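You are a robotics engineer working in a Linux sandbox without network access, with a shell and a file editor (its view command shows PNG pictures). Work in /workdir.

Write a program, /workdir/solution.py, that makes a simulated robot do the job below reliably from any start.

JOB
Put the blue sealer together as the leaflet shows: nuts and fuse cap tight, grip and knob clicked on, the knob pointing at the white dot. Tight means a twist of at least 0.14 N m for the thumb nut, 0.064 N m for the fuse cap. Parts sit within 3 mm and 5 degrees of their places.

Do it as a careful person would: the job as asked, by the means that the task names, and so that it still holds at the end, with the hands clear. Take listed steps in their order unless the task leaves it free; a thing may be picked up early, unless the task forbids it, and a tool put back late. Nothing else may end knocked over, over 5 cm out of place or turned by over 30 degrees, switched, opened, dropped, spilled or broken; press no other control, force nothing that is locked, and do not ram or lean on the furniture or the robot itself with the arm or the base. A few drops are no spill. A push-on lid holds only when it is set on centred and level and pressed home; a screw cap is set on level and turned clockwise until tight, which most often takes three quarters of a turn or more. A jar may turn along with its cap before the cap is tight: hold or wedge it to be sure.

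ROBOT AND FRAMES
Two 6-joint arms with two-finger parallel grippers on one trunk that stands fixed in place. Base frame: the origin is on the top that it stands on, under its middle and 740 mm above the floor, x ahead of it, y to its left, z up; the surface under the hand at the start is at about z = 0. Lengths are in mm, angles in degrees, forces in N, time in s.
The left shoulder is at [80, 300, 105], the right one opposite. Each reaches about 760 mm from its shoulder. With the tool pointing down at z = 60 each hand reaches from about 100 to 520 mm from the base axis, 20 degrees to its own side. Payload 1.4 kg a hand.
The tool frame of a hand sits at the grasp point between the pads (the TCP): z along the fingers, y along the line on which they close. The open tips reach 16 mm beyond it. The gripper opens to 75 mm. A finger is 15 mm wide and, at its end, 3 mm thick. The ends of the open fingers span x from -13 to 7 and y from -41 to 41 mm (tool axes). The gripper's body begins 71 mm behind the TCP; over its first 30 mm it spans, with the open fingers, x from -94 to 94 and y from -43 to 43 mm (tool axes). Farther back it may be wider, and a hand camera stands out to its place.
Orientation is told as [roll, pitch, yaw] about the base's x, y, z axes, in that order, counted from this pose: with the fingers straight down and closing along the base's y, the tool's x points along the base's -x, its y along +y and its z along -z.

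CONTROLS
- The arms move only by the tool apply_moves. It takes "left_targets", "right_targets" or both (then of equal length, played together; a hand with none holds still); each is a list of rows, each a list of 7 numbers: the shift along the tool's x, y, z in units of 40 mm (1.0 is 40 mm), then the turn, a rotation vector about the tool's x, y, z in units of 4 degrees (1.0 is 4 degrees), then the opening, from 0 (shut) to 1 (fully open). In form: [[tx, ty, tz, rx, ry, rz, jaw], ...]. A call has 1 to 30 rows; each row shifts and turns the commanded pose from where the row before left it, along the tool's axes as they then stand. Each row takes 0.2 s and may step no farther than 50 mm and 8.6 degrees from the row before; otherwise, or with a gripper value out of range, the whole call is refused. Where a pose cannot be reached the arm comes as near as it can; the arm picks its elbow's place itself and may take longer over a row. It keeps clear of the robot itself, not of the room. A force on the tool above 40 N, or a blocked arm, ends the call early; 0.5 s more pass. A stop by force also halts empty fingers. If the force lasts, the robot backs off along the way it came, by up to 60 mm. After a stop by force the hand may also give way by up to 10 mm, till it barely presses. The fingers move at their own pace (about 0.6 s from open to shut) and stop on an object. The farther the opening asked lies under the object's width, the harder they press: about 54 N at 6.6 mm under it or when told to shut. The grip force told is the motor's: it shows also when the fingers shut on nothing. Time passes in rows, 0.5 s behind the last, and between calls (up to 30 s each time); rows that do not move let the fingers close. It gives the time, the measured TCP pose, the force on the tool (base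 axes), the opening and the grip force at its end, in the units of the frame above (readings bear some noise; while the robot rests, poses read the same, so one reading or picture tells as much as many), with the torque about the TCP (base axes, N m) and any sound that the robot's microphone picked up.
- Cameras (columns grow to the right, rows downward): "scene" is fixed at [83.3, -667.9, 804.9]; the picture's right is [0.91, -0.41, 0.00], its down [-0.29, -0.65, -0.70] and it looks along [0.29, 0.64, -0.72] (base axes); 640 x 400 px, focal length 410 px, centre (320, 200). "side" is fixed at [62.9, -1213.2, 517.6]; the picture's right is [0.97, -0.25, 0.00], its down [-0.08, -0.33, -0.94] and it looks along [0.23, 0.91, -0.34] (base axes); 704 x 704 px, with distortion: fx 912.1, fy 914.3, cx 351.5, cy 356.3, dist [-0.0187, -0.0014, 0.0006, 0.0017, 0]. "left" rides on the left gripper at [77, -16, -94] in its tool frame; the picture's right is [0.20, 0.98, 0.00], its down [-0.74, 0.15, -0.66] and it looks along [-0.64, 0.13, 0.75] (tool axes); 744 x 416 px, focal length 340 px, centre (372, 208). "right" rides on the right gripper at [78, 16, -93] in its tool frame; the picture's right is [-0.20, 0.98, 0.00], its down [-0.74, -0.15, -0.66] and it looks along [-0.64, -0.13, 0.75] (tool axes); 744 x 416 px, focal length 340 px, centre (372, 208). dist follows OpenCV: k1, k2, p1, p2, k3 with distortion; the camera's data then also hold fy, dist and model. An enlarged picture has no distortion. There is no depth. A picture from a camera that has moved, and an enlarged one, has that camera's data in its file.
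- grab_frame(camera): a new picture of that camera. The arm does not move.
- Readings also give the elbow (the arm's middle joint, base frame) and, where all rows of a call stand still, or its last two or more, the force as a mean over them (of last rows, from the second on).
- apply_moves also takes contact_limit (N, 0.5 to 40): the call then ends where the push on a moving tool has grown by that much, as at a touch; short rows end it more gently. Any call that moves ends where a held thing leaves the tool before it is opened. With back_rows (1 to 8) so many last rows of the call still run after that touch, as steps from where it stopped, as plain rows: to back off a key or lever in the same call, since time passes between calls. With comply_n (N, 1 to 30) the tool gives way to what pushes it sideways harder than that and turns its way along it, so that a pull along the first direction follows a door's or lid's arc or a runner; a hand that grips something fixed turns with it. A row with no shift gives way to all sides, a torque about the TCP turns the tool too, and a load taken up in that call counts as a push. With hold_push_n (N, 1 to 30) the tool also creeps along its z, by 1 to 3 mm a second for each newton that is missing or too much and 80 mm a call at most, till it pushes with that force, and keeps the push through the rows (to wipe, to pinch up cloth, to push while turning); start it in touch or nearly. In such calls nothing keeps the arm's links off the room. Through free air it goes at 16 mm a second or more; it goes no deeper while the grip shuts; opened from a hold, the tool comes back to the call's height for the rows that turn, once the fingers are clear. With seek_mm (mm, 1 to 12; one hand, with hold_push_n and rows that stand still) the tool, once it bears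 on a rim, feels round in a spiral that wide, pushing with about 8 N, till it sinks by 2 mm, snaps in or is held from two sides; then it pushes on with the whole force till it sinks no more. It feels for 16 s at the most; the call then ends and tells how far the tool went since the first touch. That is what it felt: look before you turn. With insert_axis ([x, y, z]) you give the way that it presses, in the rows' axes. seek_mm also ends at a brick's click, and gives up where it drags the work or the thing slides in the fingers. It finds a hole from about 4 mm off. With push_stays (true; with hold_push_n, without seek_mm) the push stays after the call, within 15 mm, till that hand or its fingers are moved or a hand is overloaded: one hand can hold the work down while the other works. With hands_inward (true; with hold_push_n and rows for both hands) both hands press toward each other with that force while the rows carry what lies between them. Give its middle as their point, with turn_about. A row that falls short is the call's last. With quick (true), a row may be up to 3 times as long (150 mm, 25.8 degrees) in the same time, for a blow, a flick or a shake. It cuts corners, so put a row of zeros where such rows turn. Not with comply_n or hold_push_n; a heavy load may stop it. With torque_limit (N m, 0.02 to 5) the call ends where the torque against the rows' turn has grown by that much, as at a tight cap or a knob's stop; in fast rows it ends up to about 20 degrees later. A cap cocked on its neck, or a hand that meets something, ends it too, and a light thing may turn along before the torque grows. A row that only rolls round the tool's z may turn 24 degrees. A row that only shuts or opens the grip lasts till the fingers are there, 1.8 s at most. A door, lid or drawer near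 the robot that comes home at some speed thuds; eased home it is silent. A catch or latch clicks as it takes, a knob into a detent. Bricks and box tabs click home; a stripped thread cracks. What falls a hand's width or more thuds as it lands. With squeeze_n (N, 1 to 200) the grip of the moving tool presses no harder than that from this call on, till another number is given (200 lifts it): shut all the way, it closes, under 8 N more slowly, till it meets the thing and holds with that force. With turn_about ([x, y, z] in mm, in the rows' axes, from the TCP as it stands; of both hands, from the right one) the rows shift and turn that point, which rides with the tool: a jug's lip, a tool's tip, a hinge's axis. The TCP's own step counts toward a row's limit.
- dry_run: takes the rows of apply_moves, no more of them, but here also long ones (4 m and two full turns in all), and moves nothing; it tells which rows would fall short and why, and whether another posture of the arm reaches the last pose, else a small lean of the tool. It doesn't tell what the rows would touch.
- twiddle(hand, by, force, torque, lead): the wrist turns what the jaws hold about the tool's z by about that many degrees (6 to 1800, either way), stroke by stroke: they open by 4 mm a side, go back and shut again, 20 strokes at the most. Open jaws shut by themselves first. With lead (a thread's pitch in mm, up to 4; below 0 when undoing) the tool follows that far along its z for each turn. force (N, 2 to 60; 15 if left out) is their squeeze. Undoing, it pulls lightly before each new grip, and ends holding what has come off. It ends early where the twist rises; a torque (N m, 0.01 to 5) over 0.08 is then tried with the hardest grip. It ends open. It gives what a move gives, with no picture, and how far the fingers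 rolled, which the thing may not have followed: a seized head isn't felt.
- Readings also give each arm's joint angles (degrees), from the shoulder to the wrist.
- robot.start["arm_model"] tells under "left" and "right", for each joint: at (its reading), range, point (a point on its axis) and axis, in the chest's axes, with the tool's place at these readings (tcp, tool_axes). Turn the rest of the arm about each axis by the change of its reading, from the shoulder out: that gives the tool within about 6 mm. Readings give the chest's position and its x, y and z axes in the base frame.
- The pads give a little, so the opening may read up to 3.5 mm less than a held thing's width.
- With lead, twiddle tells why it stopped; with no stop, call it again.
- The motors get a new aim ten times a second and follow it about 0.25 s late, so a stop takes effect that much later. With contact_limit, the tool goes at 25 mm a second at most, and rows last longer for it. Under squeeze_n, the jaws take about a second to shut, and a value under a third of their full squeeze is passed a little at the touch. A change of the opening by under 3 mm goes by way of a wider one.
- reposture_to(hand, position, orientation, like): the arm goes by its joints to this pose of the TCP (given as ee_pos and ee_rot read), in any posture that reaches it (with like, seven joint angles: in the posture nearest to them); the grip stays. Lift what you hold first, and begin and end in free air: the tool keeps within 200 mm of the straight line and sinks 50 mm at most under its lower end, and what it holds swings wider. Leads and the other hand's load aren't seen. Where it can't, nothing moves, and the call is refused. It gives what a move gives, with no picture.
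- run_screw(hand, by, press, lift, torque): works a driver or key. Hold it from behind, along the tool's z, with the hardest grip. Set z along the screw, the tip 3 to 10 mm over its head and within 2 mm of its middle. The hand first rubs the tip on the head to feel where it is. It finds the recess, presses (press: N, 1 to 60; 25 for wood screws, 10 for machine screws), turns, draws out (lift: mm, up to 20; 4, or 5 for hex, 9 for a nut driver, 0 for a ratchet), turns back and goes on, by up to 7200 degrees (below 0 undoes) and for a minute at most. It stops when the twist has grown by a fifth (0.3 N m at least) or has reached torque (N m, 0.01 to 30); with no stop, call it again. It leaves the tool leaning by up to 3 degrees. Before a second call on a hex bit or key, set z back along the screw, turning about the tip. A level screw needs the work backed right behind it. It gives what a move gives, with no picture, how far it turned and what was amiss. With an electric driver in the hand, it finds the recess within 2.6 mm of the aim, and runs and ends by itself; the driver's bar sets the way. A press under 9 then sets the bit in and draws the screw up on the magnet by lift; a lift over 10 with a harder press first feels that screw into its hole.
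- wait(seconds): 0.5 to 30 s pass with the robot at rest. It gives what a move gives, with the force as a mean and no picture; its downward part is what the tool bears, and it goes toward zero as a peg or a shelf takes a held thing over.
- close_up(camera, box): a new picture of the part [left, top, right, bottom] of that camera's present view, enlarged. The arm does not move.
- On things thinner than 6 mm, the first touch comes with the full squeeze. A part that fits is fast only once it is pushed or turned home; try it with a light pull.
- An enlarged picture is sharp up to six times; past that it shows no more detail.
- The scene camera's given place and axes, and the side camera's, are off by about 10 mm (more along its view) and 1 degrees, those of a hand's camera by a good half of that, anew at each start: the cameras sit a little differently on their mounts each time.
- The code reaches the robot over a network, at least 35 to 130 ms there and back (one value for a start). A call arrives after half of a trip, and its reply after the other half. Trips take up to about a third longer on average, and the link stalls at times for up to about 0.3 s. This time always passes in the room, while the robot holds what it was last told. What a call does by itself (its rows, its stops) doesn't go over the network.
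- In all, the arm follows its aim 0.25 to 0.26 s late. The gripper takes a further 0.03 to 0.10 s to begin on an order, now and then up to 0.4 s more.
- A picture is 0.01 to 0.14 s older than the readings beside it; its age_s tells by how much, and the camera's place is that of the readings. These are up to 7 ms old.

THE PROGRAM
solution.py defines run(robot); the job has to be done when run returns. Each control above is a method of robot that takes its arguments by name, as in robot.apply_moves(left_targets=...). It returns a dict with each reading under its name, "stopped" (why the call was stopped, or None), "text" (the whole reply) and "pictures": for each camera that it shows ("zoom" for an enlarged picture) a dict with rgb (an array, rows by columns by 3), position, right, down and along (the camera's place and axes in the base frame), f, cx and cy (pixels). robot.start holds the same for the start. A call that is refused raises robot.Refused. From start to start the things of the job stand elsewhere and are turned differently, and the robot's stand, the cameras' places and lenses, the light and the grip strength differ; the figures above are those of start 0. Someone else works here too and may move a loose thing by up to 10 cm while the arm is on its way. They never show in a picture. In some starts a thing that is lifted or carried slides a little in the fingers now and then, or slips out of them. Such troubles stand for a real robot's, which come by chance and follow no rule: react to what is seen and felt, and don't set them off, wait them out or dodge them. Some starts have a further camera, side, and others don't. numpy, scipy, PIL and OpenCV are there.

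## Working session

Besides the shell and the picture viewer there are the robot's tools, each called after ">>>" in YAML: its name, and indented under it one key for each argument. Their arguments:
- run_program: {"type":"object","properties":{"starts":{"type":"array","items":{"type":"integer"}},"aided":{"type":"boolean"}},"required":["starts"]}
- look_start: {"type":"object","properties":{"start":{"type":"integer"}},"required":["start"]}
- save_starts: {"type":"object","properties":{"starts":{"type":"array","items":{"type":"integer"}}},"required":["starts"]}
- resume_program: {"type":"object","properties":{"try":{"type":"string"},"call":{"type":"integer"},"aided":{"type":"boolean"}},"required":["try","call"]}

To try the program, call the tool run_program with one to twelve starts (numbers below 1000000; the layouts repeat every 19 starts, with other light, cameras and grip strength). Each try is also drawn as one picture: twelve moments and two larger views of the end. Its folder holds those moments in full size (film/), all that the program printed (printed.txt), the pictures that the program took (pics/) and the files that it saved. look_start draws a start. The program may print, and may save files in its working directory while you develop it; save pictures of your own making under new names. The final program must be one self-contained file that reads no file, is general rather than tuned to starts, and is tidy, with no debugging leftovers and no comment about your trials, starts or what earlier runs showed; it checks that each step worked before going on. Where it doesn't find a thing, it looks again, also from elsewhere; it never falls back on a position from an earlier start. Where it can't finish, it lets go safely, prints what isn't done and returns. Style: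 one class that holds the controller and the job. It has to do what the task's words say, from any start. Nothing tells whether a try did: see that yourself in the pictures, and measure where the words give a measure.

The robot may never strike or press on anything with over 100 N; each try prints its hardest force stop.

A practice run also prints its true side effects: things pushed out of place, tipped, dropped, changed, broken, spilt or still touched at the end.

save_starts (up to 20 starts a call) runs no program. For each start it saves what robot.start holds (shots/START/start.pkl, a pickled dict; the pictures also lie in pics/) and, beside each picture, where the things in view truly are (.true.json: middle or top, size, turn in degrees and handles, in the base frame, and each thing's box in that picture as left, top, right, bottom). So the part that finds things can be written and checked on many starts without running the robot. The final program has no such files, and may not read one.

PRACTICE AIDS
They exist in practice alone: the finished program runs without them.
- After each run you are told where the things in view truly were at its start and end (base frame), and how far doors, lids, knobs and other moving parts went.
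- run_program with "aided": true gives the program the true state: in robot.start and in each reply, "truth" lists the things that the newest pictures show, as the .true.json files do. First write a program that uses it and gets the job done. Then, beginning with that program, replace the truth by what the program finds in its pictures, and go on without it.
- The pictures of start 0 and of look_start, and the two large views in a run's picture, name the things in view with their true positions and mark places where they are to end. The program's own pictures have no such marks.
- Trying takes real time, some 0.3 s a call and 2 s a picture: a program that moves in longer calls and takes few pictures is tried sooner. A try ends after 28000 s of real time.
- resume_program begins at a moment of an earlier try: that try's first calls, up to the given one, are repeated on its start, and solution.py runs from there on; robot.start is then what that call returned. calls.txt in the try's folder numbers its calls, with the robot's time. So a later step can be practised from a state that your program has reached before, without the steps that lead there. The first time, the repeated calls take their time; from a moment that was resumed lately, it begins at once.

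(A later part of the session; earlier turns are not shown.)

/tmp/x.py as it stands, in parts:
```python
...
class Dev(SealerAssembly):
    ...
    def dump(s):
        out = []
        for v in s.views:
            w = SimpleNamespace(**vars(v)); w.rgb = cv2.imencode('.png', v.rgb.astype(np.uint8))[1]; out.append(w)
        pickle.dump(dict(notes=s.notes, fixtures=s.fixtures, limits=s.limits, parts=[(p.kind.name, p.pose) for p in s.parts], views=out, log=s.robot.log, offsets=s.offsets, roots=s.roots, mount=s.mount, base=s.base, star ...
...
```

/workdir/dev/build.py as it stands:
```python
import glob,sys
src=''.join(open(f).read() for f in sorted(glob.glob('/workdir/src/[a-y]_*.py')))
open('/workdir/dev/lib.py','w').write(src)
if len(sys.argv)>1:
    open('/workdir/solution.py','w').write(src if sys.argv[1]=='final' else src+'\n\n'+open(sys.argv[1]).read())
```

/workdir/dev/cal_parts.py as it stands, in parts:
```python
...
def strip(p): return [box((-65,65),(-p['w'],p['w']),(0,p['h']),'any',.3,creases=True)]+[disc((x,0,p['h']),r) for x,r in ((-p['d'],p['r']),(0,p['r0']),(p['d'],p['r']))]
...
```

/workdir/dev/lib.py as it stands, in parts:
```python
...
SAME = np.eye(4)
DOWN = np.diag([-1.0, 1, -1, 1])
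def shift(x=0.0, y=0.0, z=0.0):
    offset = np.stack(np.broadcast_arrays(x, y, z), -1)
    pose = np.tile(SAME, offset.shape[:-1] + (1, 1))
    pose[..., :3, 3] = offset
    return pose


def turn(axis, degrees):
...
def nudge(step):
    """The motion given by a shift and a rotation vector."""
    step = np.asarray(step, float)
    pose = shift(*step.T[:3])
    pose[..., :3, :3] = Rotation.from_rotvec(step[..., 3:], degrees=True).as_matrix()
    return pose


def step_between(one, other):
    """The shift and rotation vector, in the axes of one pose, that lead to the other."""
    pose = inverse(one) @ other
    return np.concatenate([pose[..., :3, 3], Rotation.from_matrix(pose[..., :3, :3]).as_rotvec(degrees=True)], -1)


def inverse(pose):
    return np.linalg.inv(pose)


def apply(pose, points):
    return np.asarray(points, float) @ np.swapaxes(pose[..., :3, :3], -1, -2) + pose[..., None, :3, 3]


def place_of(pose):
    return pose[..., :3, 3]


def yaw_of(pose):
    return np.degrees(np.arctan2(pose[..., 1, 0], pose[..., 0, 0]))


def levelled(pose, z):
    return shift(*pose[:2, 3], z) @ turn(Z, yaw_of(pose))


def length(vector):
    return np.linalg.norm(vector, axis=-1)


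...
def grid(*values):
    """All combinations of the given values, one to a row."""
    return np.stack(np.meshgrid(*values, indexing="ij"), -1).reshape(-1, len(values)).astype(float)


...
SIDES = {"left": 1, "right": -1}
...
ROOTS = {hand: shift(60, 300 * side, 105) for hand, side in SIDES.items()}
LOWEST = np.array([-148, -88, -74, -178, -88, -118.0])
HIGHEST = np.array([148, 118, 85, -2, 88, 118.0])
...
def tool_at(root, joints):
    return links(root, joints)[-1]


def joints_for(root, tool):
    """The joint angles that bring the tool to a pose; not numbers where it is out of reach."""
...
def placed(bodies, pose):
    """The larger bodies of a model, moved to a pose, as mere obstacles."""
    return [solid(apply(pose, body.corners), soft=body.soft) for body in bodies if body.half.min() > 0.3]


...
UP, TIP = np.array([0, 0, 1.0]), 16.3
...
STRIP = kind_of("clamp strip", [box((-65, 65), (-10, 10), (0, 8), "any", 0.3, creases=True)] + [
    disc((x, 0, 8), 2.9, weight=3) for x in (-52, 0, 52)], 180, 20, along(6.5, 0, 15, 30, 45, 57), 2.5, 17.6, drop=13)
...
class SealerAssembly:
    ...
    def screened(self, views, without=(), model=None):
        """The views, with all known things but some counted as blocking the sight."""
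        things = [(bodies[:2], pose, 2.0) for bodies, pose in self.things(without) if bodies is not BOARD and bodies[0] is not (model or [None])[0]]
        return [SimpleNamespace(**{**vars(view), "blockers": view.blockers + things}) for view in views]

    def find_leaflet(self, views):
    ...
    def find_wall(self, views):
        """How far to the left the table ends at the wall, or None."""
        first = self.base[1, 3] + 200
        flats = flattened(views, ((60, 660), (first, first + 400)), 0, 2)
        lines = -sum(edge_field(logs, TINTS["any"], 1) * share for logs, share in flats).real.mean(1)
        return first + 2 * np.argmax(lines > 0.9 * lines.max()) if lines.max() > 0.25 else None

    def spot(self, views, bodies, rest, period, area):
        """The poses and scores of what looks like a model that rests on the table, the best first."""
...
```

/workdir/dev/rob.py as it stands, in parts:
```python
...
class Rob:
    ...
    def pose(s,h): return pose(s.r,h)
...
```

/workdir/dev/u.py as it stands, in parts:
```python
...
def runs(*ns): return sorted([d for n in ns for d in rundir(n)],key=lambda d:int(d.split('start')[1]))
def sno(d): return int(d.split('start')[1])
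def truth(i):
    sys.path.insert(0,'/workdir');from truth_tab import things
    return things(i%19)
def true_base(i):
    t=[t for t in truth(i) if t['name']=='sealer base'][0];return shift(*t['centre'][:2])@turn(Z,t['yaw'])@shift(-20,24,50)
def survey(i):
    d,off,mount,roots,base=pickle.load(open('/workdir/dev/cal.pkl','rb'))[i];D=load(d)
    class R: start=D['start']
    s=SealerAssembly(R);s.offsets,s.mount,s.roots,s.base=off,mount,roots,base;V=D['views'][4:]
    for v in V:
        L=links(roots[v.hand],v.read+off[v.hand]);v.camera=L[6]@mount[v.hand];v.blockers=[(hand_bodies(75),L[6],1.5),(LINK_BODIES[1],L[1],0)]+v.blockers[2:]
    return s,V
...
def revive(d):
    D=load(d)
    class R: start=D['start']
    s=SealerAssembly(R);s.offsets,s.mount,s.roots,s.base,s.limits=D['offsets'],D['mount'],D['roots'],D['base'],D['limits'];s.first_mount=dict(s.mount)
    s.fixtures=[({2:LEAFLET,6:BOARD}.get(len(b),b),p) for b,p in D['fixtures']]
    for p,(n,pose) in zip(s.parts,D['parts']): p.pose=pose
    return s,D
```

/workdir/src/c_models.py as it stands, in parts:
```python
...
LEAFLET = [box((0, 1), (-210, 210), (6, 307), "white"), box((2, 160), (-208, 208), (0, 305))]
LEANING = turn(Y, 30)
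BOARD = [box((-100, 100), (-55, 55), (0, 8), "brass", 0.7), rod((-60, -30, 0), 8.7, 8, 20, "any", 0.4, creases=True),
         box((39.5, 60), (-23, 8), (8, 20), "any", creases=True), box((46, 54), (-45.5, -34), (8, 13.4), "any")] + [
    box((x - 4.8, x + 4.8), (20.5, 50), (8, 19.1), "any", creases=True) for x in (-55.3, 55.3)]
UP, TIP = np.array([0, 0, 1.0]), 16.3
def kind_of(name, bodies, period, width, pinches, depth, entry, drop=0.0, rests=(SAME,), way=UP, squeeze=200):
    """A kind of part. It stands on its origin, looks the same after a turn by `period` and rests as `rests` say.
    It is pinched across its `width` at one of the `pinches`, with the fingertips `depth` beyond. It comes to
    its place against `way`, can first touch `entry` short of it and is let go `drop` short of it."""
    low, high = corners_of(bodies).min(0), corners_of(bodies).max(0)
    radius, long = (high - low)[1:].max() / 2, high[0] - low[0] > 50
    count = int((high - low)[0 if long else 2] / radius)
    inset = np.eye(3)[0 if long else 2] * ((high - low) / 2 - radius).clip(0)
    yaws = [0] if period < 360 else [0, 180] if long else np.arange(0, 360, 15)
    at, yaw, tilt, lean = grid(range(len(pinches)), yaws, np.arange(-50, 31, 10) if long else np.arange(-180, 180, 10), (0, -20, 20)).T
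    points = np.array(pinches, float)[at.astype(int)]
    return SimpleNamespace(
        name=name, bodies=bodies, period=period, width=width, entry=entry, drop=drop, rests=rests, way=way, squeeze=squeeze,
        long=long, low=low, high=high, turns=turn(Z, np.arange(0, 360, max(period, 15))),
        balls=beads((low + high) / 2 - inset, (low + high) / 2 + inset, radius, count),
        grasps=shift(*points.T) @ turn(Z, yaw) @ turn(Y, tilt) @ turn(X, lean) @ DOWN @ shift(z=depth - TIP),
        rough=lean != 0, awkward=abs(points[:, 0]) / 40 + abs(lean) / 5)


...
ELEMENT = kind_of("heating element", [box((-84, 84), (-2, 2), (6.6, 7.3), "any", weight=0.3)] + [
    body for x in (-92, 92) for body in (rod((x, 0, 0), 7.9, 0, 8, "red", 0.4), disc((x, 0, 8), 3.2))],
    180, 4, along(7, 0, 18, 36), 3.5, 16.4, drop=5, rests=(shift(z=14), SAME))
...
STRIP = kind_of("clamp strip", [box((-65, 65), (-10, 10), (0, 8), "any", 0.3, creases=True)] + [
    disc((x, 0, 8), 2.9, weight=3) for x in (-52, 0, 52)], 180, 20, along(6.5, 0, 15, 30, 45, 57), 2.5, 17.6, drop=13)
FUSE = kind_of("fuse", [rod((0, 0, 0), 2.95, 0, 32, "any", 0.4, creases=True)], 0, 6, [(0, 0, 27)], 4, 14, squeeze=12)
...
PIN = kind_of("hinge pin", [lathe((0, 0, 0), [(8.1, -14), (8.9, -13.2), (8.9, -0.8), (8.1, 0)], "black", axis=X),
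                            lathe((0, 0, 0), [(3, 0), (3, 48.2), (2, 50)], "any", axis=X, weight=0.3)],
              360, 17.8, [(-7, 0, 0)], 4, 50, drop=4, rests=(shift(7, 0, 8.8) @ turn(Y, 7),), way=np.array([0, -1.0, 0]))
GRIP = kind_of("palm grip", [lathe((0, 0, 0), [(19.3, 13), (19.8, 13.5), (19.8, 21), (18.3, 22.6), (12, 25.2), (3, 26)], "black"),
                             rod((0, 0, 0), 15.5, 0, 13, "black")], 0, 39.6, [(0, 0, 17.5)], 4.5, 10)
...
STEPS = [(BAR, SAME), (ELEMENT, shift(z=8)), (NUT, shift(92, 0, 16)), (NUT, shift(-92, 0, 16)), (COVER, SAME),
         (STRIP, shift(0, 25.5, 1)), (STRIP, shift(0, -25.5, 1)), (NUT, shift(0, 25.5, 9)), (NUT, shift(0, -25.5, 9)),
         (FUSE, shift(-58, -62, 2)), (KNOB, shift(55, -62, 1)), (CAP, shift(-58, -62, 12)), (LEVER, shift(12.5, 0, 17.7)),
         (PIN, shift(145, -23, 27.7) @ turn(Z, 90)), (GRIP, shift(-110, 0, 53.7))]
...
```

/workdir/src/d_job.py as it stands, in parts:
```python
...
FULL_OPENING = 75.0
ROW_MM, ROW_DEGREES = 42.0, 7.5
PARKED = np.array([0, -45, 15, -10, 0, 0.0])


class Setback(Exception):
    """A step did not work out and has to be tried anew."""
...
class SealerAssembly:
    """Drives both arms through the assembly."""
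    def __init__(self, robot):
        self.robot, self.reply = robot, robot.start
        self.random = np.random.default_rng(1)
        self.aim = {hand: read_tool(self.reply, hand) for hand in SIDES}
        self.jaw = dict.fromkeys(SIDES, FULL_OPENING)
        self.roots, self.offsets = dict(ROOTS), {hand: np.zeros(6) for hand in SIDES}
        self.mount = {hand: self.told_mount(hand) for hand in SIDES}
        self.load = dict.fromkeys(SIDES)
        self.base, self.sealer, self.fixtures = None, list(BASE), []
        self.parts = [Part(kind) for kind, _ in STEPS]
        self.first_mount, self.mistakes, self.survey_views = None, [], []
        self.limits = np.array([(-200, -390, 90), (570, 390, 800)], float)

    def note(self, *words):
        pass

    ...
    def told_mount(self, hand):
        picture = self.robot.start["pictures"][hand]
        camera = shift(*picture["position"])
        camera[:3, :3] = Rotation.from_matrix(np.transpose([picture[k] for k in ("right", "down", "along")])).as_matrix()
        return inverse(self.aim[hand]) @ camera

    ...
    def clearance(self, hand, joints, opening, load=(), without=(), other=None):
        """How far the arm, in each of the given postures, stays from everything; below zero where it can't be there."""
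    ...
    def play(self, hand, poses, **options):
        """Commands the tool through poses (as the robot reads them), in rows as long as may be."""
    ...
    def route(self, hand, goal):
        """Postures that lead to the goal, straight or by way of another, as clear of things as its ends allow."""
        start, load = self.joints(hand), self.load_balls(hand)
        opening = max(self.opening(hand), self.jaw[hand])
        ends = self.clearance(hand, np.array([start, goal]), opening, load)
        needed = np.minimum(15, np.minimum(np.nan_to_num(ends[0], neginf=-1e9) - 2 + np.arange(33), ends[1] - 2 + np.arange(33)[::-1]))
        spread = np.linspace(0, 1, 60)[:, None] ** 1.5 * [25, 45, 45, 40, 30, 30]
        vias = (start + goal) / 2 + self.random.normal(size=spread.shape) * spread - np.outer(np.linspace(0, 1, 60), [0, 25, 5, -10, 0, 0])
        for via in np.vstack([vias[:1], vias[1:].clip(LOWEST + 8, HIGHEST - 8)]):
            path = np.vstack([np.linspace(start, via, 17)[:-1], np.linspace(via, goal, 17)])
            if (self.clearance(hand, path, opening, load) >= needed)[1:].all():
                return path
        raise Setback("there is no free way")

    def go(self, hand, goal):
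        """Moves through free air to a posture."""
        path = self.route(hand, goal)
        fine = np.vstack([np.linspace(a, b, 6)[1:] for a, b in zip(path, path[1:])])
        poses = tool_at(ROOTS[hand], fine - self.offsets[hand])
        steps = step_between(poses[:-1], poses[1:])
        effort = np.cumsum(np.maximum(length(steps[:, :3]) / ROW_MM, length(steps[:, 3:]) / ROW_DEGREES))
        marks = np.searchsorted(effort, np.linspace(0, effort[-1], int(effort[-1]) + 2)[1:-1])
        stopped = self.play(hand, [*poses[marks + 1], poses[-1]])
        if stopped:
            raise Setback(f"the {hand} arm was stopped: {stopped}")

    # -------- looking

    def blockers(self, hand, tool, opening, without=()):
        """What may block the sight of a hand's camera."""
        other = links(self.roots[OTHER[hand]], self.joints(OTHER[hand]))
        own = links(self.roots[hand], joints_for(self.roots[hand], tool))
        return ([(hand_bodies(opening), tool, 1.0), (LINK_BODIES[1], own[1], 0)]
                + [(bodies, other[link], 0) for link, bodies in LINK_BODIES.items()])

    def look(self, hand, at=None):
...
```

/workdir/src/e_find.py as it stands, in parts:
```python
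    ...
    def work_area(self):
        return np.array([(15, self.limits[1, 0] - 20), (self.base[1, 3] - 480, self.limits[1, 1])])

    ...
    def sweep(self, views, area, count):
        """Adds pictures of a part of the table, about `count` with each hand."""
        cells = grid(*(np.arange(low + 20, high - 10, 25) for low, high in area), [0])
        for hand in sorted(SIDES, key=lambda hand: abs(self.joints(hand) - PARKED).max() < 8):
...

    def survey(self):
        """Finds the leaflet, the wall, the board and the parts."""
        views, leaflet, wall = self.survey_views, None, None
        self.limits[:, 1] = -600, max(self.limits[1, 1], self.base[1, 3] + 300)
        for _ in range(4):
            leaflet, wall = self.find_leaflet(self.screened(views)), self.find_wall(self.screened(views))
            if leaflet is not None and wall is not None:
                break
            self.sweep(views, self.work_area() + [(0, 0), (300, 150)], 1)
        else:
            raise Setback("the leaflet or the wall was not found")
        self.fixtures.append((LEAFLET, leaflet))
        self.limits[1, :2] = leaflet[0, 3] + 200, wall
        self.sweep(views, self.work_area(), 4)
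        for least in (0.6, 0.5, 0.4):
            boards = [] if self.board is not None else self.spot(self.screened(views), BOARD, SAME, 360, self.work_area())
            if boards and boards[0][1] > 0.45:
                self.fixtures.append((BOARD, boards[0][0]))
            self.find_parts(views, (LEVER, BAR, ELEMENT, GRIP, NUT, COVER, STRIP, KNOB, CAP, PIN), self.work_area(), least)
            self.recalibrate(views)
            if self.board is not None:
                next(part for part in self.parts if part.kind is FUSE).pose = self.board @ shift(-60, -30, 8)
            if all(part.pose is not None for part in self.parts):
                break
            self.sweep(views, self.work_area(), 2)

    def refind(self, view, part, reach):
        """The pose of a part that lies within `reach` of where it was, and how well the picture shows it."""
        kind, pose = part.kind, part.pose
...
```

```bash
cd /workdir; python - <<'EOF'
import re
p='src/d_job.py';t=open(p).read()
t=t.replace('''PARKED = np.array([0, -45, 15, -10, 0, 0.0])
''','''PARKED = np.array([0, -45, 15, -10, 0, 0.0])
FRICTION = np.array([0.25, 0.52, 0.46, 0.37, 0.35, 0.34])  # how far each joint trails its command
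SLACK_JOINTS = np.array([1, 0, 0, 0, 1, 1])  # the joints whose backlash no weight takes up
''')
t=t.replace('''        self.mount = {hand: self.told_mount(hand) for hand in SIDES}
''','''        self.sag = {hand: np.zeros(6) for hand in SIDES}
        self.mount = {hand: self.told_mount(hand) for hand in SIDES}
''')
old=t[t.index("        needed = np.minimum(15"):t.index("    def go(self")]
new='''        margin = np.minimum(np.nan_to_num(ends[0], neginf=-1e9) - 2 + np.arange(33), ends[1] - 2 + np.arange(33)[::-1])
        wildness = np.linspace(0, 1, 300)[:, None] ** 0.75
        vias = (start + goal) / 2 + wildness * (self.random.normal(size=(300, 6)) * [30, 45, 45, 40, 30, 30] - [0, 25, 5, -10, 0, 0])
        vias[1:] = vias[1:].clip(LOWEST + 8, HIGHEST - 8)
        room = self.clearance(hand, vias, opening, load)
        for needed in (np.minimum(margin, 15), np.minimum(margin, 6)):
            for via in vias[room >= needed[16]]:
                path = np.vstack([np.linspace(start, via, 17)[:-1], np.linspace(via, goal, 17)])
                if all((self.clearance(hand, path[some], opening, load) >= needed[some]).all() for some in (np.s_[4::4], np.s_[1:])):
                    return path
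        raise Setback("there is no free way")

'''
t=t.replace(old,new)
t=t.replace('''    # -------- looking
''','''    def posture(self, hand, tool):
        """The posture for a pose of the tool, which is leaned outward if it has to be to get there."""
        x, y, _ = place_of(inverse(self.roots[hand]) @ tool)
        radial = shift(*place_of(tool)) @ turn(Z, np.degrees(np.arctan2(y, x)))
        joints = joints_for(self.roots[hand], radial @ turn(Y, -np.arange(0, 40, 0.5)) @ inverse(radial) @ tool)
        within = self.leeway(hand, joints) > 1.5
        if not within.any():
            raise Setback("a pose is out of reach")
        return joints[within.argmax()]

    def steer(self, hand, postures, **options):
        """Leads the arm through postures, each joint aimed ahead by as much as sag and friction hold it back."""
        aims, trailing, heading = [], self.joints(hand), np.zeros(6)
        for posture in postures:
            moved = abs(posture - trailing) > 0.08
            heading, trailing = np.where(moved, np.sign(posture - trailing), heading), np.where(moved, posture, trailing)
            aims.append(posture + self.sag[hand] + FRICTION * heading - self.offsets[hand])
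        stopped = self.play(hand, tool_at(ROOTS[hand], np.clip(aims, LOWEST, HIGHEST)), **options)
        if stopped:
            raise Setback(f"the {hand} arm was stopped: {stopped}")

    def glide(self, hand, *tools, pace=4.0):
        """Moves the tool on straight lines through poses, by `pace` mm or degrees a row."""
        path = [self.tool(hand)]
        for tool in tools:
            step = step_between(path[-1], tool)
            count = int(max(length(step[:3]), length(step[3:])) / pace) + 1
            path += list(path[-1] @ nudge(np.outer(np.arange(1, count + 1) / count, step)))
        self.steer(hand, [self.posture(hand, tool) for tool in path[1:]])

    def arrive(self, hand, tool, within, points=((0, 0, 0),)):
        """Brings the tool to a pose near by so that some points of it lie within a distance of their places.
        Joints with backlash always come up to their angles from the same side."""
        goal = self.posture(hand, tool)
        places = apply(tool_at(self.roots[hand], goal), points)
        for attempt in range(8):
            error = goal - self.joints(hand)
            run_up = SLACK_JOINTS * ((error < -0.1) | (attempt == 0))
            count = max(3 * run_up.any(), int(abs(error).max()) + 1)
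            start = np.where(run_up, goal - 0.9, goal - error * 0.5)
            self.steer(hand, [start] * run_up.any() + list(np.linspace(start, goal, count + 1)[1:]))
            self.sag[hand] += (goal - self.joints(hand)) * (1, 0.6, 0.4)[min(attempt, 2)]
            miss = length((apply(self.tool(hand), points) - places) * [1, 1, 0.6]).max()
            self.note("arrive", attempt, miss, self.sag[hand].copy())
            if miss < within * (1 + attempt / 10):
                break

    def grip(self, hand, opening, **options):
        self.jaw[hand] = min(opening, FULL_OPENING)
        self.play(hand, [self.aim[hand]], **options)

    # -------- looking
''')
t=t.replace('''        stopped = self.play(hand, [*poses[marks + 1], poses[-1]])
''','''        stopped = self.play(hand, [*poses[marks + 1], poses[-1]])
        self.sag[hand] = np.zeros(6)
''')
open(p,'w').write(t)
p='src/e_find.py';t=open(p).read()
t=t.replace('''                break
            self.sweep(views, self.work_area(), 2)
''','''                break
            self.sweep(views, self.work_area(), 2)
        self.limits[0, Z] = 0
''')
open(p,'w').write(t)
p='src/c_models.py';t=open(p).read()
t=t.replace('''GRIP = kind_of(''','''PIN.turns = turn(X, [0, -15, 15, -30, 30])
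GRIP = kind_of(''')
open(p,'w').write(t)
EOF
cat > src/f_plan.py <<'EOF'

    # -------- planning

    def toil(self, hand, kind, poses, lift):
        """How hard it is for a hand to hold a part, at each of some poses by each grasp, and to lift it from there."""
        tools = poses[:, None] @ kind.grasps
        steep = -tools[..., 2, 2] > 0.57
        toil = np.full(steep.shape, np.inf)
        tools = tools[steep]
        leeway = np.minimum(*(self.leeway(hand, joints_for(self.roots[hand], shift(*by) @ tools)) for by in (0 * lift, lift)))
        tilt = np.degrees(np.arccos(-tools[:, 2, 2].clip(-1, 1)))
        roll = abs(joints_for(self.roots[hand], tools)[:, 5])
        toil[steep] = np.where(leeway > 4, (tilt / 25) ** 2 + (1 - leeway / 20).clip(0) ** 2 + (roll / 150) ** 2, np.inf)
        return toil + kind.awkward / 2

    def options(self, hand, part, poses, lifts, room):
        """For each grasp, the toil at the best of some poses of a part at which the hand keeps clear of things,
        and that pose. The hand has to be clear, with `room` beside the part, after each of the lifts too."""
        kind = part.kind
        toil = self.toil(hand, kind, poses, lifts[-1])
        some = np.unravel_index(np.argsort(toil, axis=None)[:min(500, np.isfinite(toil).sum())], toil.shape)
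        tools = poses[some[0]] @ kind.grasps[some[1]]
        clear = np.min([self.clearance(hand, joints_for(self.roots[hand], shift(*lift) @ tools), kind.width + 2 * room, (), [part], PARKED)
                        for lift in lifts], 0)
        costs = np.full(toil.shape, np.inf)
        costs[some] = toil[some] + np.where(clear > 0.5, 2 / clear.clip(1), np.inf)
        return costs.min(0), poses[costs.argmin(0)]

    def taking(self, hand, part, pose):
        return self.options(hand, part, pose @ part.kind.turns, np.outer([0, 20], UP), 4)

    def fitting(self, hand, part, goal):
        kind = part.kind
        way = self.base[:3, :3] @ kind.way
        costs, poses = self.options(hand, part, self.base @ goal @ kind.turns, np.outer([kind.drop, kind.entry + 8], way), 2)
        return np.where(kind.rough, np.inf, costs), poses

    def resting_places(self, part):
        """Poses on the table where a part may be set down, well clear of all else."""
        kind = part.kind
        middle = place_of(self.base)[:2] * [0, 0.6]
        x, y, yaw = self.random.uniform((130, middle[1] - 300, 0), (480, middle[1] + 300, kind.period), (600, 3)).T
        poses = shift(x, y) @ turn(Z, yaw) @ kind.rests[-1]
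        gaps = self.gaps(apply(poses, kind.balls[:, :3]), kind.balls[:, 3], [part], floor=False).min(1)
        return poses[(gaps > 22) & (y > self.base[1, 3] - 330)]

    def plan(self, parts, goal):
        """Which of some like parts to take next, with which hand, where the tool grips it, and where it has to be:
        at its goal or, where a new grip or the other hand does better, at a place on the table."""
        kind, plans = parts[0].kind, []
        fits = {hand: self.fitting(hand, parts[0], goal) for hand in SIDES}
        takes = {(part, hand): self.taking(hand, part, part.pose) for part in parts for hand in SIDES}

        def consider(puts, extra, final):
            for (part, hand), (costs, poses) in takes.items():
                total = costs + puts[hand][0]
                best = total.argmin()
                plans.append(SimpleNamespace(cost=total[best] + extra, part=part, hand=hand, tool=poses[best] @ kind.grasps[best],
                                             grasp=kind.grasps[best], pose=puts[hand][1][best], final=final))

        consider(fits, 0, True)
        if min(plan.cost for plan in plans) > 4:
            places = self.resting_places(parts[0])
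            toil = {hand: self.toil(hand, kind, (places[:, None] @ kind.turns[::2 - kind.long]).reshape(-1, 4, 4), 20 * UP)
                    .reshape(len(places), -1, len(kind.grasps)).min(1) for hand in SIDES}
            there = np.min([(toil[hand] + costs).min(1) for (_, hand), (costs, _) in takes.items()], 0)
            onward = np.min([(toil[hand] + fits[hand][0]).min(1) for hand in SIDES], 0)
            for place in places[np.argsort(there + onward)[:5]]:
                puts = {hand: self.taking(hand, parts[0], place) for hand in SIDES}
                consider(puts, 1.5 + min((puts[hand][0] + fits[hand][0]).min() for hand in SIDES), False)
        best = min(plans, key=lambda plan: plan.cost)
        if not np.isfinite(best.cost):
            raise Setback(f"the {kind.name} can't be brought to its place")
        return best
EOF
cd dev; python build.py; cat > p1.py <<'EOF'
from u import *
def ideal(i):
    D=start(i)
    class R: start=D
    s=SealerAssembly(R);s.base=true_base(i);T=truth(i);by=s.base[1,3]
    s.limits=np.array([(-200,-600,0),(700,by+385,800.)])
    s.fixtures=[(LEAFLET,shift(510,by-40)@LEANING)]
    s.joints=lambda h:PARKED
    for p in s.parts:
        ts=[t for t in T if t['name']==p.kind.name]
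        if not ts: continue
        t=ts[0];T.remove(t);k=p.kind;p.pose=shift(*t['centre'][:2])@turn(Z,t['yaw']+(90 if k is PIN else 0))@(shift(-25) if k is PIN else SAME)@k.rests[0]
        if k is PIN: p.pose=shift(z=t['centre'][2]-7)@p.pose
        if k is ELEMENT: s.fixtures.append((BOARD,levelled(p.pose,0)@shift(0,-35)@turn(Z,0)))
    b=s.board
    next(p for p in s.parts if p.kind is FUSE).pose=b@shift(-60,-30,8)
    return s
if __name__=='__main__':
  for i in map(int,sys.argv[1:]):
    s=ideal(i);out=[];t0=time.time()
    for kind,goal in STEPS:
        txt=kind.name.split()[-1]+':'
        for n in range(3):
            try: p=s.plan([p for p in s.parts if p.kind is kind],goal)
            except Setback as e: txt+='FAIL';p=None;break
            tool=p.pose@p.grasp
            txt+=f"{p.hand[0]}{np.degrees(np.arccos(-p.tool[2,2].clip(-1,1))):.0f}/{p.cost:.0f} "
            if p.final: break
            p.part.pose=p.pose
        s.parts.remove(p.part if p else [q for q in s.parts if q.kind is kind][0]);s.sealer=s.sealer+placed(kind.bodies,goal);out.append(txt.strip())
    print(i,round(time.time()-t0),' '.join(out))
EOF
export OMP_NUM_THREADS=1; python - <<'EOF'
from u import *
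for d in runs(12):
    s,D=revive(d)
    if s.board is not None: print(sno(d),step_between(s.board,s.parts[1].pose),step_between(s.base,s.fixtures[0][1])[:2],place_of(s.fixtures[0][1])-place_of(s.base)*[0,1,0],s.limits[1,1]-s.base[1,3])
EOF
```

```text
0 [  0.41  35.59  14.32  -0.45   0.02 180.  ] [ 27.74 141.16] [498.38 -30.77   0.75] 376.4641630593325
3 [  0.69  34.56  14.21   0.08  -0.06 179.99] [-2.23 77.92] [514.71   4.64  -0.45] 400.97197106223786
12 [   0.7    35.32   14.25    0.14    0.16 -179.56] [-23.6   76.68] [501.17  21.17  -0.42] 387.9682228144023
13 [   0.94   35.02   14.41    0.3    -0.01 -179.98] [ 24.22 135.39] [522.26 -23.46   0.08] 379.97579985482093
16 [  0.9   35.09  13.45  -0.26  -0.06 179.85] [ 9.63 77.32] [516.56  -9.26  -0.82] 397.13826025022064
```

```bash
cd /workdir/dev; export OMP_NUM_THREADS=1; (python p1.py 0 1 2 3 4 5 6 7 8 9 > /tmp/a.txt 2>&1 &  python p1.py 10 11 12 13 14 15 16 17 18 > /tmp/b.txt 2>&1; wait); cat /tmp/a.txt /tmp/b.txt
```

```text
0 18 bar:l0/1 element:l0/2 nut:r10/1 nut:l20/2 cover:l10/1 strip:r0/6 l0/3 strip:r10/7 l0/3 nut:r20/2 nut:r10/1 fuse:l0/1 knob:r0/1 cap:r20/2 arm:l10/1 pin:l13/3 grip:l30/3
1 17 bar:l0/1 element:l0/2 nut:l10/1 nut:l10/1 cover:l10/2 strip:l0/4 strip:FAIL nut:l10/1 nut:l10/1 fuse:l0/1 knob:r20/2 cap:l10/1 arm:l10/1 pin:l13/3 grip:l10/2
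2 22 bar:l0/3 element:l0/2 nut:r10/1 nut:l10/1 cover:l10/2 strip:r0/6 l0/4 strip:r10/6 l0/3 nut:r20/2 nut:r20/2 fuse:l0/1 knob:r0/1 cap:r20/2 arm:l20/2 pin:l23/5 grip:r0/3 l10/1
3 12 bar:l0/1 element:l10/3 nut:l10/1 nut:l10/1 cover:l10/2 strip:l0/5 strip:l20/8 l0/3 nut:l10/1 nut:l0/1 fuse:l20/2 knob:l0/1 cap:l0/1 arm:l0/1 pin:l27/5 grip:l10/1
4 20 bar:l0/2 element:l10/2 nut:r10/1 nut:l10/1 cover:l10/2 strip:r0/7 l0/4 strip:r10/8 l0/3 nut:l10/2 nut:r20/2 fuse:l0/1 knob:r0/1 cap:l20/2 arm:l20/2 pin:r15/5 grip:r0/3 l10/1
5 15 bar:l0/1 element:l0/2 nut:l10/1 nut:l10/1 cover:l20/3 strip:l0/4 strip:r10/7 l0/3 nut:l10/1 nut:l0/1 fuse:l0/1 knob:l20/3 cap:l0/1 arm:l10/1 pin:l20/5 grip:l10/1
6 17 bar:r20/5 element:l10/3 nut:r10/1 nut:l10/1 cover:l10/2 strip:FAIL strip:FAIL nut:l20/2 nut:l10/1 fuse:l10/1 knob:r0/1 cap:r20/2 arm:l20/3 pin:l3/5 r13/3 grip:l10/2
7 18 bar:l10/2 element:l10/2 nut:r10/1 nut:l20/2 cover:l20/11 l10/2 strip:FAIL strip:r0/7 l0/4 nut:r30/3 nut:r20/2 fuse:l0/1 knob:r10/1 cap:r20/2 arm:r0/4 l20/2 pin:FAIL grip:l10/2
8 12 bar:l0/1 element:l0/2 nut:l10/1 nut:l10/1 cover:l20/10 l0/1 strip:l0/3 strip:r20/7 l0/3 nut:l10/1 nut:l0/2 fuse:l0/1 knob:l20/3 cap:l10/1 arm:l0/1 pin:l13/3 grip:l10/1
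9 11 bar:l0/1 element:l0/2 nut:l0/1 nut:l0/1 cover:l0/2 strip:l0/3 strip:FAIL nut:l0/1 nut:l0/1 fuse:l0/1 knob:l0/1 cap:l0/1 arm:l0/1 pin:l15/7 l13/3 grip:l10/1
10 17 bar:l0/1 element:l0/2 nut:l10/1 nut:l0/1 cover:l20/4 strip:l0/4 strip:r0/6 l0/3 nut:l10/1 nut:l0/1 fuse:l10/1 knob:l10/1 cap:l0/1 arm:l0/1 pin:l7/5 r13/3 grip:l10/1
11 14 bar:l0/2 element:l10/2 nut:l10/1 nut:l10/1 cover:l20/4 strip:l0/4 strip:r30/10 l0/3 nut:l10/1 nut:l10/1 fuse:l10/1 knob:l0/1 cap:l0/1 arm:l0/1 pin:l3/6 l13/3 grip:l10/2
12 14 bar:l0/2 element:l0/2 nut:l10/1 nut:l10/1 cover:l0/1 strip:l0/4 strip:r0/6 l0/3 nut:l10/1 nut:l0/1 fuse:l0/1 knob:l0/1 cap:l0/1 arm:l10/2 pin:l13/3 grip:l10/1
13 18 bar:l0/1 element:l0/2 nut:l10/1 nut:l0/1 cover:l10/1 strip:r0/6 l0/3 strip:r10/6 l0/3 nut:l10/1 nut:l10/1 fuse:l0/1 knob:r20/2 cap:l0/1 arm:l0/1 pin:l13/4 grip:l10/1
14 15 bar:l0/1 element:l0/2 nut:l10/1 nut:l20/2 cover:l10/2 strip:r0/6 l0/3 strip:r10/10 l0/3 nut:l20/2 nut:r10/2 fuse:l0/1 knob:r10/1 cap:r30/4 arm:l10/1 pin:l13/3 grip:l10/2
15 13 bar:l0/2 element:l0/2 nut:l10/1 nut:l10/1 cover:l10/3 strip:l0/5 strip:r20/9 l0/3 nut:l10/1 nut:l0/1 fuse:l10/2 knob:l10/1 cap:l20/2 arm:l10/1 pin:FAIL grip:l10/1
16 12 bar:l0/1 element:l10/2 nut:l10/1 nut:l10/1 cover:l10/2 strip:l0/3 strip:l0/4 nut:l10/1 nut:l0/1 fuse:l0/1 knob:l0/1 cap:l0/1 arm:l10/2 pin:l37/11 l13/3 grip:l10/1
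17 16 bar:l0/2 element:l0/2 nut:l10/1 nut:l0/1 cover:l10/1 strip:r0/6 l0/3 strip:r10/6 l0/3 nut:l10/1 nut:l30/3 fuse:l0/1 knob:r20/2 cap:l20/2 arm:l10/2 pin:l3/5 r13/3 grip:l20/2
18 20 bar:l10/2 element:l10/2 nut:r10/1 nut:l10/1 cover:l10/2 strip:FAIL strip:r0/6 l0/3 nut:l10/1 nut:r20/2 fuse:l0/1 knob:r0/1 cap:r20/2 arm:l20/2 pin:l20/5 grip:r0/3 l10/1
```

```bash
cd /workdir; python - <<'EOF'
p='src/c_models.py';t=open(p).read()
t=t.replace('''    points = np.array(pinches, float)[at.astype(int)]
''','''    points = np.array(pinches, float)[at.astype(int)] + np.outer(2.5 * long * abs(np.sin(np.radians(tilt))), UP)
''')
t=t.replace("2.5, 17.6, drop=13)","3, 17.6, drop=15)")
open(p,'w').write(t)
EOF
cd dev; python build.py; export OMP_NUM_THREADS=1; cat > lf.py <<'EOF'
from u import *
out={}
for i in range(19):
    try: s,V=survey(i)
    except KeyError: continue
    l=s.find_leaflet(s.screened(V));w=s.find_wall(s.screened(V));s.limits[1,1]=w or 900
    b=s.spot(s.screened(V),BOARD,SAME,360,s.work_area())
    out[i]=(l,w,b[0][0])
for d in runs(11,12):
    s,D=revive(d)
    if s.board is not None: out[sno(d)]=(s.fixtures[0][1],s.limits[1,1],s.board)
pickle.dump(out,open('room.pkl','wb'))
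for i in sorted(out): l,w,b=out[i];print(i,None if l is None else (place_of(l)[:2]-[0,true_base(i)[1,3]]).round(),None if l is None else yaw_of(l).round(),w and round(w-true_base(i)[1,3]),end=' | ')
EOF
python lf.py; sed -i 's/^    b=s.board/    room=pickle.load(open("room.pkl","rb"))\n    if i in room: l,w,b=room[i];s.fixtures=[(LEAFLET,l),(BOARD,b)];s.limits[1,1]=w\n    b=s.board/; s/by-40/by-10/' p1.py;  (python p1.py 1 6 7 > /tmp/a.txt 2>&1 &  python p1.py 9 11 15 18 > /tmp/b.txt 2>&1; wait); echo; cat /tmp/a.txt /tmp/b.txt
```

```text
0 [498. -31.] 3.0 376 | 1 [496. -39.] -1.0 383 | 2 [486. -56.] 5.0 380 | 3 [515.   5.] -2.0 402 | 4 [503. -11.] 1.0 378 | 5 [508. -63.] -2.0 384 | 6 [516.  29.] -2.0 422 | 7 [503. -17.] 0.0 392 | 8 [501.  -9.] 1.0 382 | 9 [521. -19.] -0.0 384 | 10 [500. -86.] -1.0 397 | 11 [499. -31.] -2.0 385 | 12 [501.  22.] 4.0 389 | 13 [522. -24.] 0.0 379 | 14 [514. -10.] 2.0 392 | 15 [513.   2.] 4.0 402 | 16 [517.  -7.] 1.0 399 | 17 [505. -32.] 1.0 372 | 18 [507. -24.] -0.0 377 | 
1 13 bar:l0/1 element:l0/2 nut:l10/1 nut:l10/1 cover:l10/2 strip:l10/3 strip:FAIL nut:l10/1 nut:l10/1 fuse:l10/1 knob:r20/2 cap:l10/1 arm:l10/1 pin:l13/3 grip:l10/2
6 18 bar:r20/5 element:l10/3 nut:r10/1 nut:l10/1 cover:l10/2 strip:r10/4 strip:FAIL nut:l20/2 nut:l10/1 fuse:l10/1 knob:r0/1 cap:r20/2 arm:l20/3 pin:l3/5 r13/2 grip:l10/2
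7 14 bar:l10/2 element:l10/2 nut:r10/1 nut:l20/2 cover:l22/12 l10/2 strip:r10/5 strip:r20/3 nut:r30/3 nut:r20/2 fuse:l10/1 knob:r10/1 cap:r20/2 arm:r0/4 l20/2 pin:l27/8 r13/3 grip:l10/2
9 13 bar:l0/1 element:l10/2 nut:l0/1 nut:l0/1 cover:l0/2 strip:l0/2 strip:FAIL nut:l0/1 nut:l0/1 fuse:l10/1 knob:l0/1 cap:l0/1 arm:l0/1 pin:l15/6 l13/3 grip:l10/1
11 14 bar:l0/2 element:l10/2 nut:l10/1 nut:l10/1 cover:l20/4 strip:l10/2 strip:r30/9 l0/2 nut:l10/1 nut:l10/1 fuse:l10/1 knob:l0/1 cap:l0/1 arm:l0/1 pin:l3/5 l13/3 grip:l10/2
15 12 bar:l0/1 element:l0/2 nut:l10/1 nut:l10/1 cover:l20/2 strip:l10/3 strip:r20/8 l0/2 nut:l10/1 nut:l0/1 fuse:l0/1 knob:l10/1 cap:l20/2 arm:l10/1 pin:l36/6 grip:l10/1
18 18 bar:l10/2 element:l10/2 nut:r10/1 nut:l10/1 cover:l10/2 strip:r30/5 strip:r20/3 nut:l10/1 nut:r20/2 fuse:l0/1 knob:r0/1 cap:r20/2 arm:l20/2 pin:l20/4 grip:r0/3 l10/1
```

```bash
cd /workdir/dev; export OMP_NUM_THREADS=1; cat > p2.py <<'EOF'
from p1 import *
for i,x in ((1,596),(6,592),(9,593),(11,585),(0,582),(4,598)):
    s=ideal(i);p=[p for p in s.parts if p.kind is STRIP and abs(p.pose[0,3]-x)<2][0]
    s.limits[0,2]=-10
    G=grid([-57,-45,-30,0,30,45,57],[0,180],[0,-15,15,-30,30,-45,45],np.arange(-50,31,5),[0,-10,10,-20,20])
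    at,yaw,skew,tilt,lean=G.T
    T=p.pose@shift(at,0,6.5+2.5*abs(np.sin(np.radians(tilt)))+abs(lean)/8)@turn(Z,yaw+skew)@turn(Y,tilt)@turn(X,lean)@DOWN@shift(z=3-TIP)
    for h in SIDES:
        J=joints_for(s.roots[h],T);lw=np.minimum(s.leeway(h,J),s.leeway(h,joints_for(s.roots[h],shift(z=20)@T)));ok=np.flatnonzero(lw>4)
        if not len(ok): continue
        c=s.clearance(h,J[ok],30,(),[p],PARKED)
        for sk,le in ((0,0),(0,10),(0,20),(15,0),(15,10),(30,0),(45,0)):
            m=(abs(skew[ok])==sk)&(abs(lean[ok])==le)
            if m.any():
                b=ok[m][c[m].argmax()];print(i,h,'skew',sk,'lean',le,'n',(c[m]>10).sum(),'of',m.sum(),G[b],round(c[m].max()),round(lw[b]))
EOF
python p2.py
```

```text
1 left skew 0 lean 0 n 0 of 5 [ 45. 180.   0. -50.   0.] -16 34
1 left skew 0 lean 10 n 0 of 9 [ 45. 180.   0. -50.  10.] -7 28
1 left skew 0 lean 20 n 0 of 7 [ 45. 180.   0. -50.  20.] -7 14
1 left skew 15 lean 0 n 0 of 9 [ 30. 180.  15. -50.   0.] -8 6
1 left skew 15 lean 10 n 0 of 14 [ 57. 180.  15. -50.  10.] -13 18
1 left skew 30 lean 0 n 0 of 4 [ 57. 180.  30. -50.   0.] -6 15
1 right skew 0 lean 0 n 0 of 35 [-57. 180.   0. -40.   0.] -13 17
1 right skew 0 lean 10 n 2 of 74 [  0. 180.   0. -20.  10.] 12 24
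1 right skew 0 lean 20 n 36 of 68 [-57. 180.   0. -45.  20.] 11 64
1 right skew 15 lean 0 n 2 of 77 [-57. 180.  15. -40.   0.] 12 37
1 right skew 15 lean 10 n 21 of 181 [-57. 180.  15. -45.  10.] 12 59
1 right skew 30 lean 0 n 13 of 43 [-45. 180.  30. -30.   0.] 13 20
1 right skew 45 lean 0 n 16 of 43 [-45. 180.  45. -30.   0.] 13 24
6 right skew 0 lean 0 n 0 of 64 [ 57.   0.   0. -35.   0.] 3 13
6 right skew 0 lean 10 n 18 of 97 [-45.   0.   0.   0.  10.] 12 12
6 right skew 0 lean 20 n 53 of 94 [ 57.   0.   0. -45.  20.] 11 65
6 right skew 15 lean 0 n 10 of 80 [  0.   0.  15. -25.   0.] 13 25
6 right skew 15 lean 10 n 54 of 231 [ 57.   0.  15. -45.  10.] 12 66
6 right skew 30 lean 0 n 20 of 49 [  0.   0.  30. -20.   0.] 13 21
6 right skew 45 lean 0 n 42 of 85 [  0.   0.  45. -20.   0.] 13 25
9 left skew 0 lean 0 n 0 of 12 [-30.   0.   0. -45.   0.] -39 8
9 left skew 0 lean 10 n 1 of 28 [ 57.   0.   0. -45.  10.] 12 19
9 left skew 0 lean 20 n 17 of 48 [ 57.   0.   0. -45.  20.] 11 43
9 left skew 15 lean 0 n 2 of 21 [ 57.   0.  15. -45.   0.] 13 8
9 left skew 15 lean 10 n 11 of 63 [ 30.   0.  15. -45.  10.] 12 44
9 left skew 30 lean 0 n 9 of 28 [  0.   0.  30. -35.   0.] 13 20
9 left skew 45 lean 0 n 7 of 30 [  0.   0.  45. -35.   0.] 13 29
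9 right skew 0 lean 10 n 0 of 3 [ 30. 180.   0. -50. -10.] 6 5
9 right skew 0 lean 20 n 45 of 52 [-57. 180.   0. -45. -20.] 11 22
9 right skew 15 lean 0 n 0 of 1 [ 57. 180. -15. -50.   0.] 8 6
9 right skew 15 lean 10 n 12 of 19 [ 45. 180. -15. -45. -10.] 12 35
9 right skew 30 lean 0 n 7 of 14 [ 45. 180. -30. -45.   0.] 13 30
9 right skew 45 lean 0 n 13 of 20 [ 45. 180. -45. -35.   0.] 13 10
11 left skew 0 lean 20 n 40 of 135 [  0. 180.   0. -45. -20.] 11 31
11 left skew 15 lean 10 n 11 of 35 [ 57. 180. -15. -45. -10.] 12 11
11 left skew 30 lean 0 n 1 of 13 [-30. 180. -30. -45.   0.] 13 19
11 left skew 45 lean 0 n 7 of 39 [ 45. 180. -45. -35.   0.] 13 6
11 right skew 0 lean 0 n 15 of 22 [ 57. 180.   0. -25.   0.] 13 7
11 right skew 0 lean 10 n 27 of 41 [ 30. 180.   0. -45.  10.] 12 41
11 right skew 0 lean 20 n 22 of 42 [ 30. 180.   0. -45.  20.] 11 18
11 right skew 15 lean 0 n 27 of 41 [ 57. 180. -15. -25.   0.] 13 17
11 right skew 15 lean 10 n 52 of 82 [  0. 180. -15. -45.  10.] 12 41
11 right skew 30 lean 0 n 18 of 34 [ 57. 180. -30. -25.   0.] 13 18
11 right skew 45 lean 0 n 11 of 23 [ 57. 180. -45. -25.   0.] 13 13
0 right skew 0 lean 0 n 68 of 78 [57.  0.  0.  5.  0.] 13 8
0 right skew 0 lean 10 n 105 of 143 [ 57. 180.   0. -45. -10.] 12 44
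0 right skew 0 lean 20 n 93 of 177 [ 45. 180.   0. -45. -20.] 11 51
0 right skew 15 lean 0 n 49 of 60 [ 57.   0. -15.  10.   0.] 13 5
0 right skew 15 lean 10 n 180 of 295 [ 30. 180. -15. -45.  10.] 12 22
0 right skew 30 lean 0 n 47 of 84 [ 57. 180.  30.   5.   0.] 13 6
0 right skew 45 lean 0 n 54 of 119 [ 45. 180.  45.   0.   0.] 13 5
4 right skew 0 lean 0 n 30 of 48 [-57.   0.   0. -10.   0.] 13 15
4 right skew 0 lean 10 n 54 of 93 [-57.   0.   0. -45. -10.] 12 62
4 right skew 0 lean 20 n 34 of 91 [ 45.   0.   0. -45.  20.] 11 42
4 right skew 15 lean 0 n 58 of 96 [-45.   0.  15. -10.   0.] 13 9
4 right skew 15 lean 10 n 104 of 187 [ 30.   0.  15. -45.  10.] 12 45
4 right skew 30 lean 0 n 60 of 91 [-57.   0. -30. -10.   0.] 13 16
4 right skew 45 lean 0 n 77 of 110 [-45. 180.  45.   0.   0.] 13 5
```

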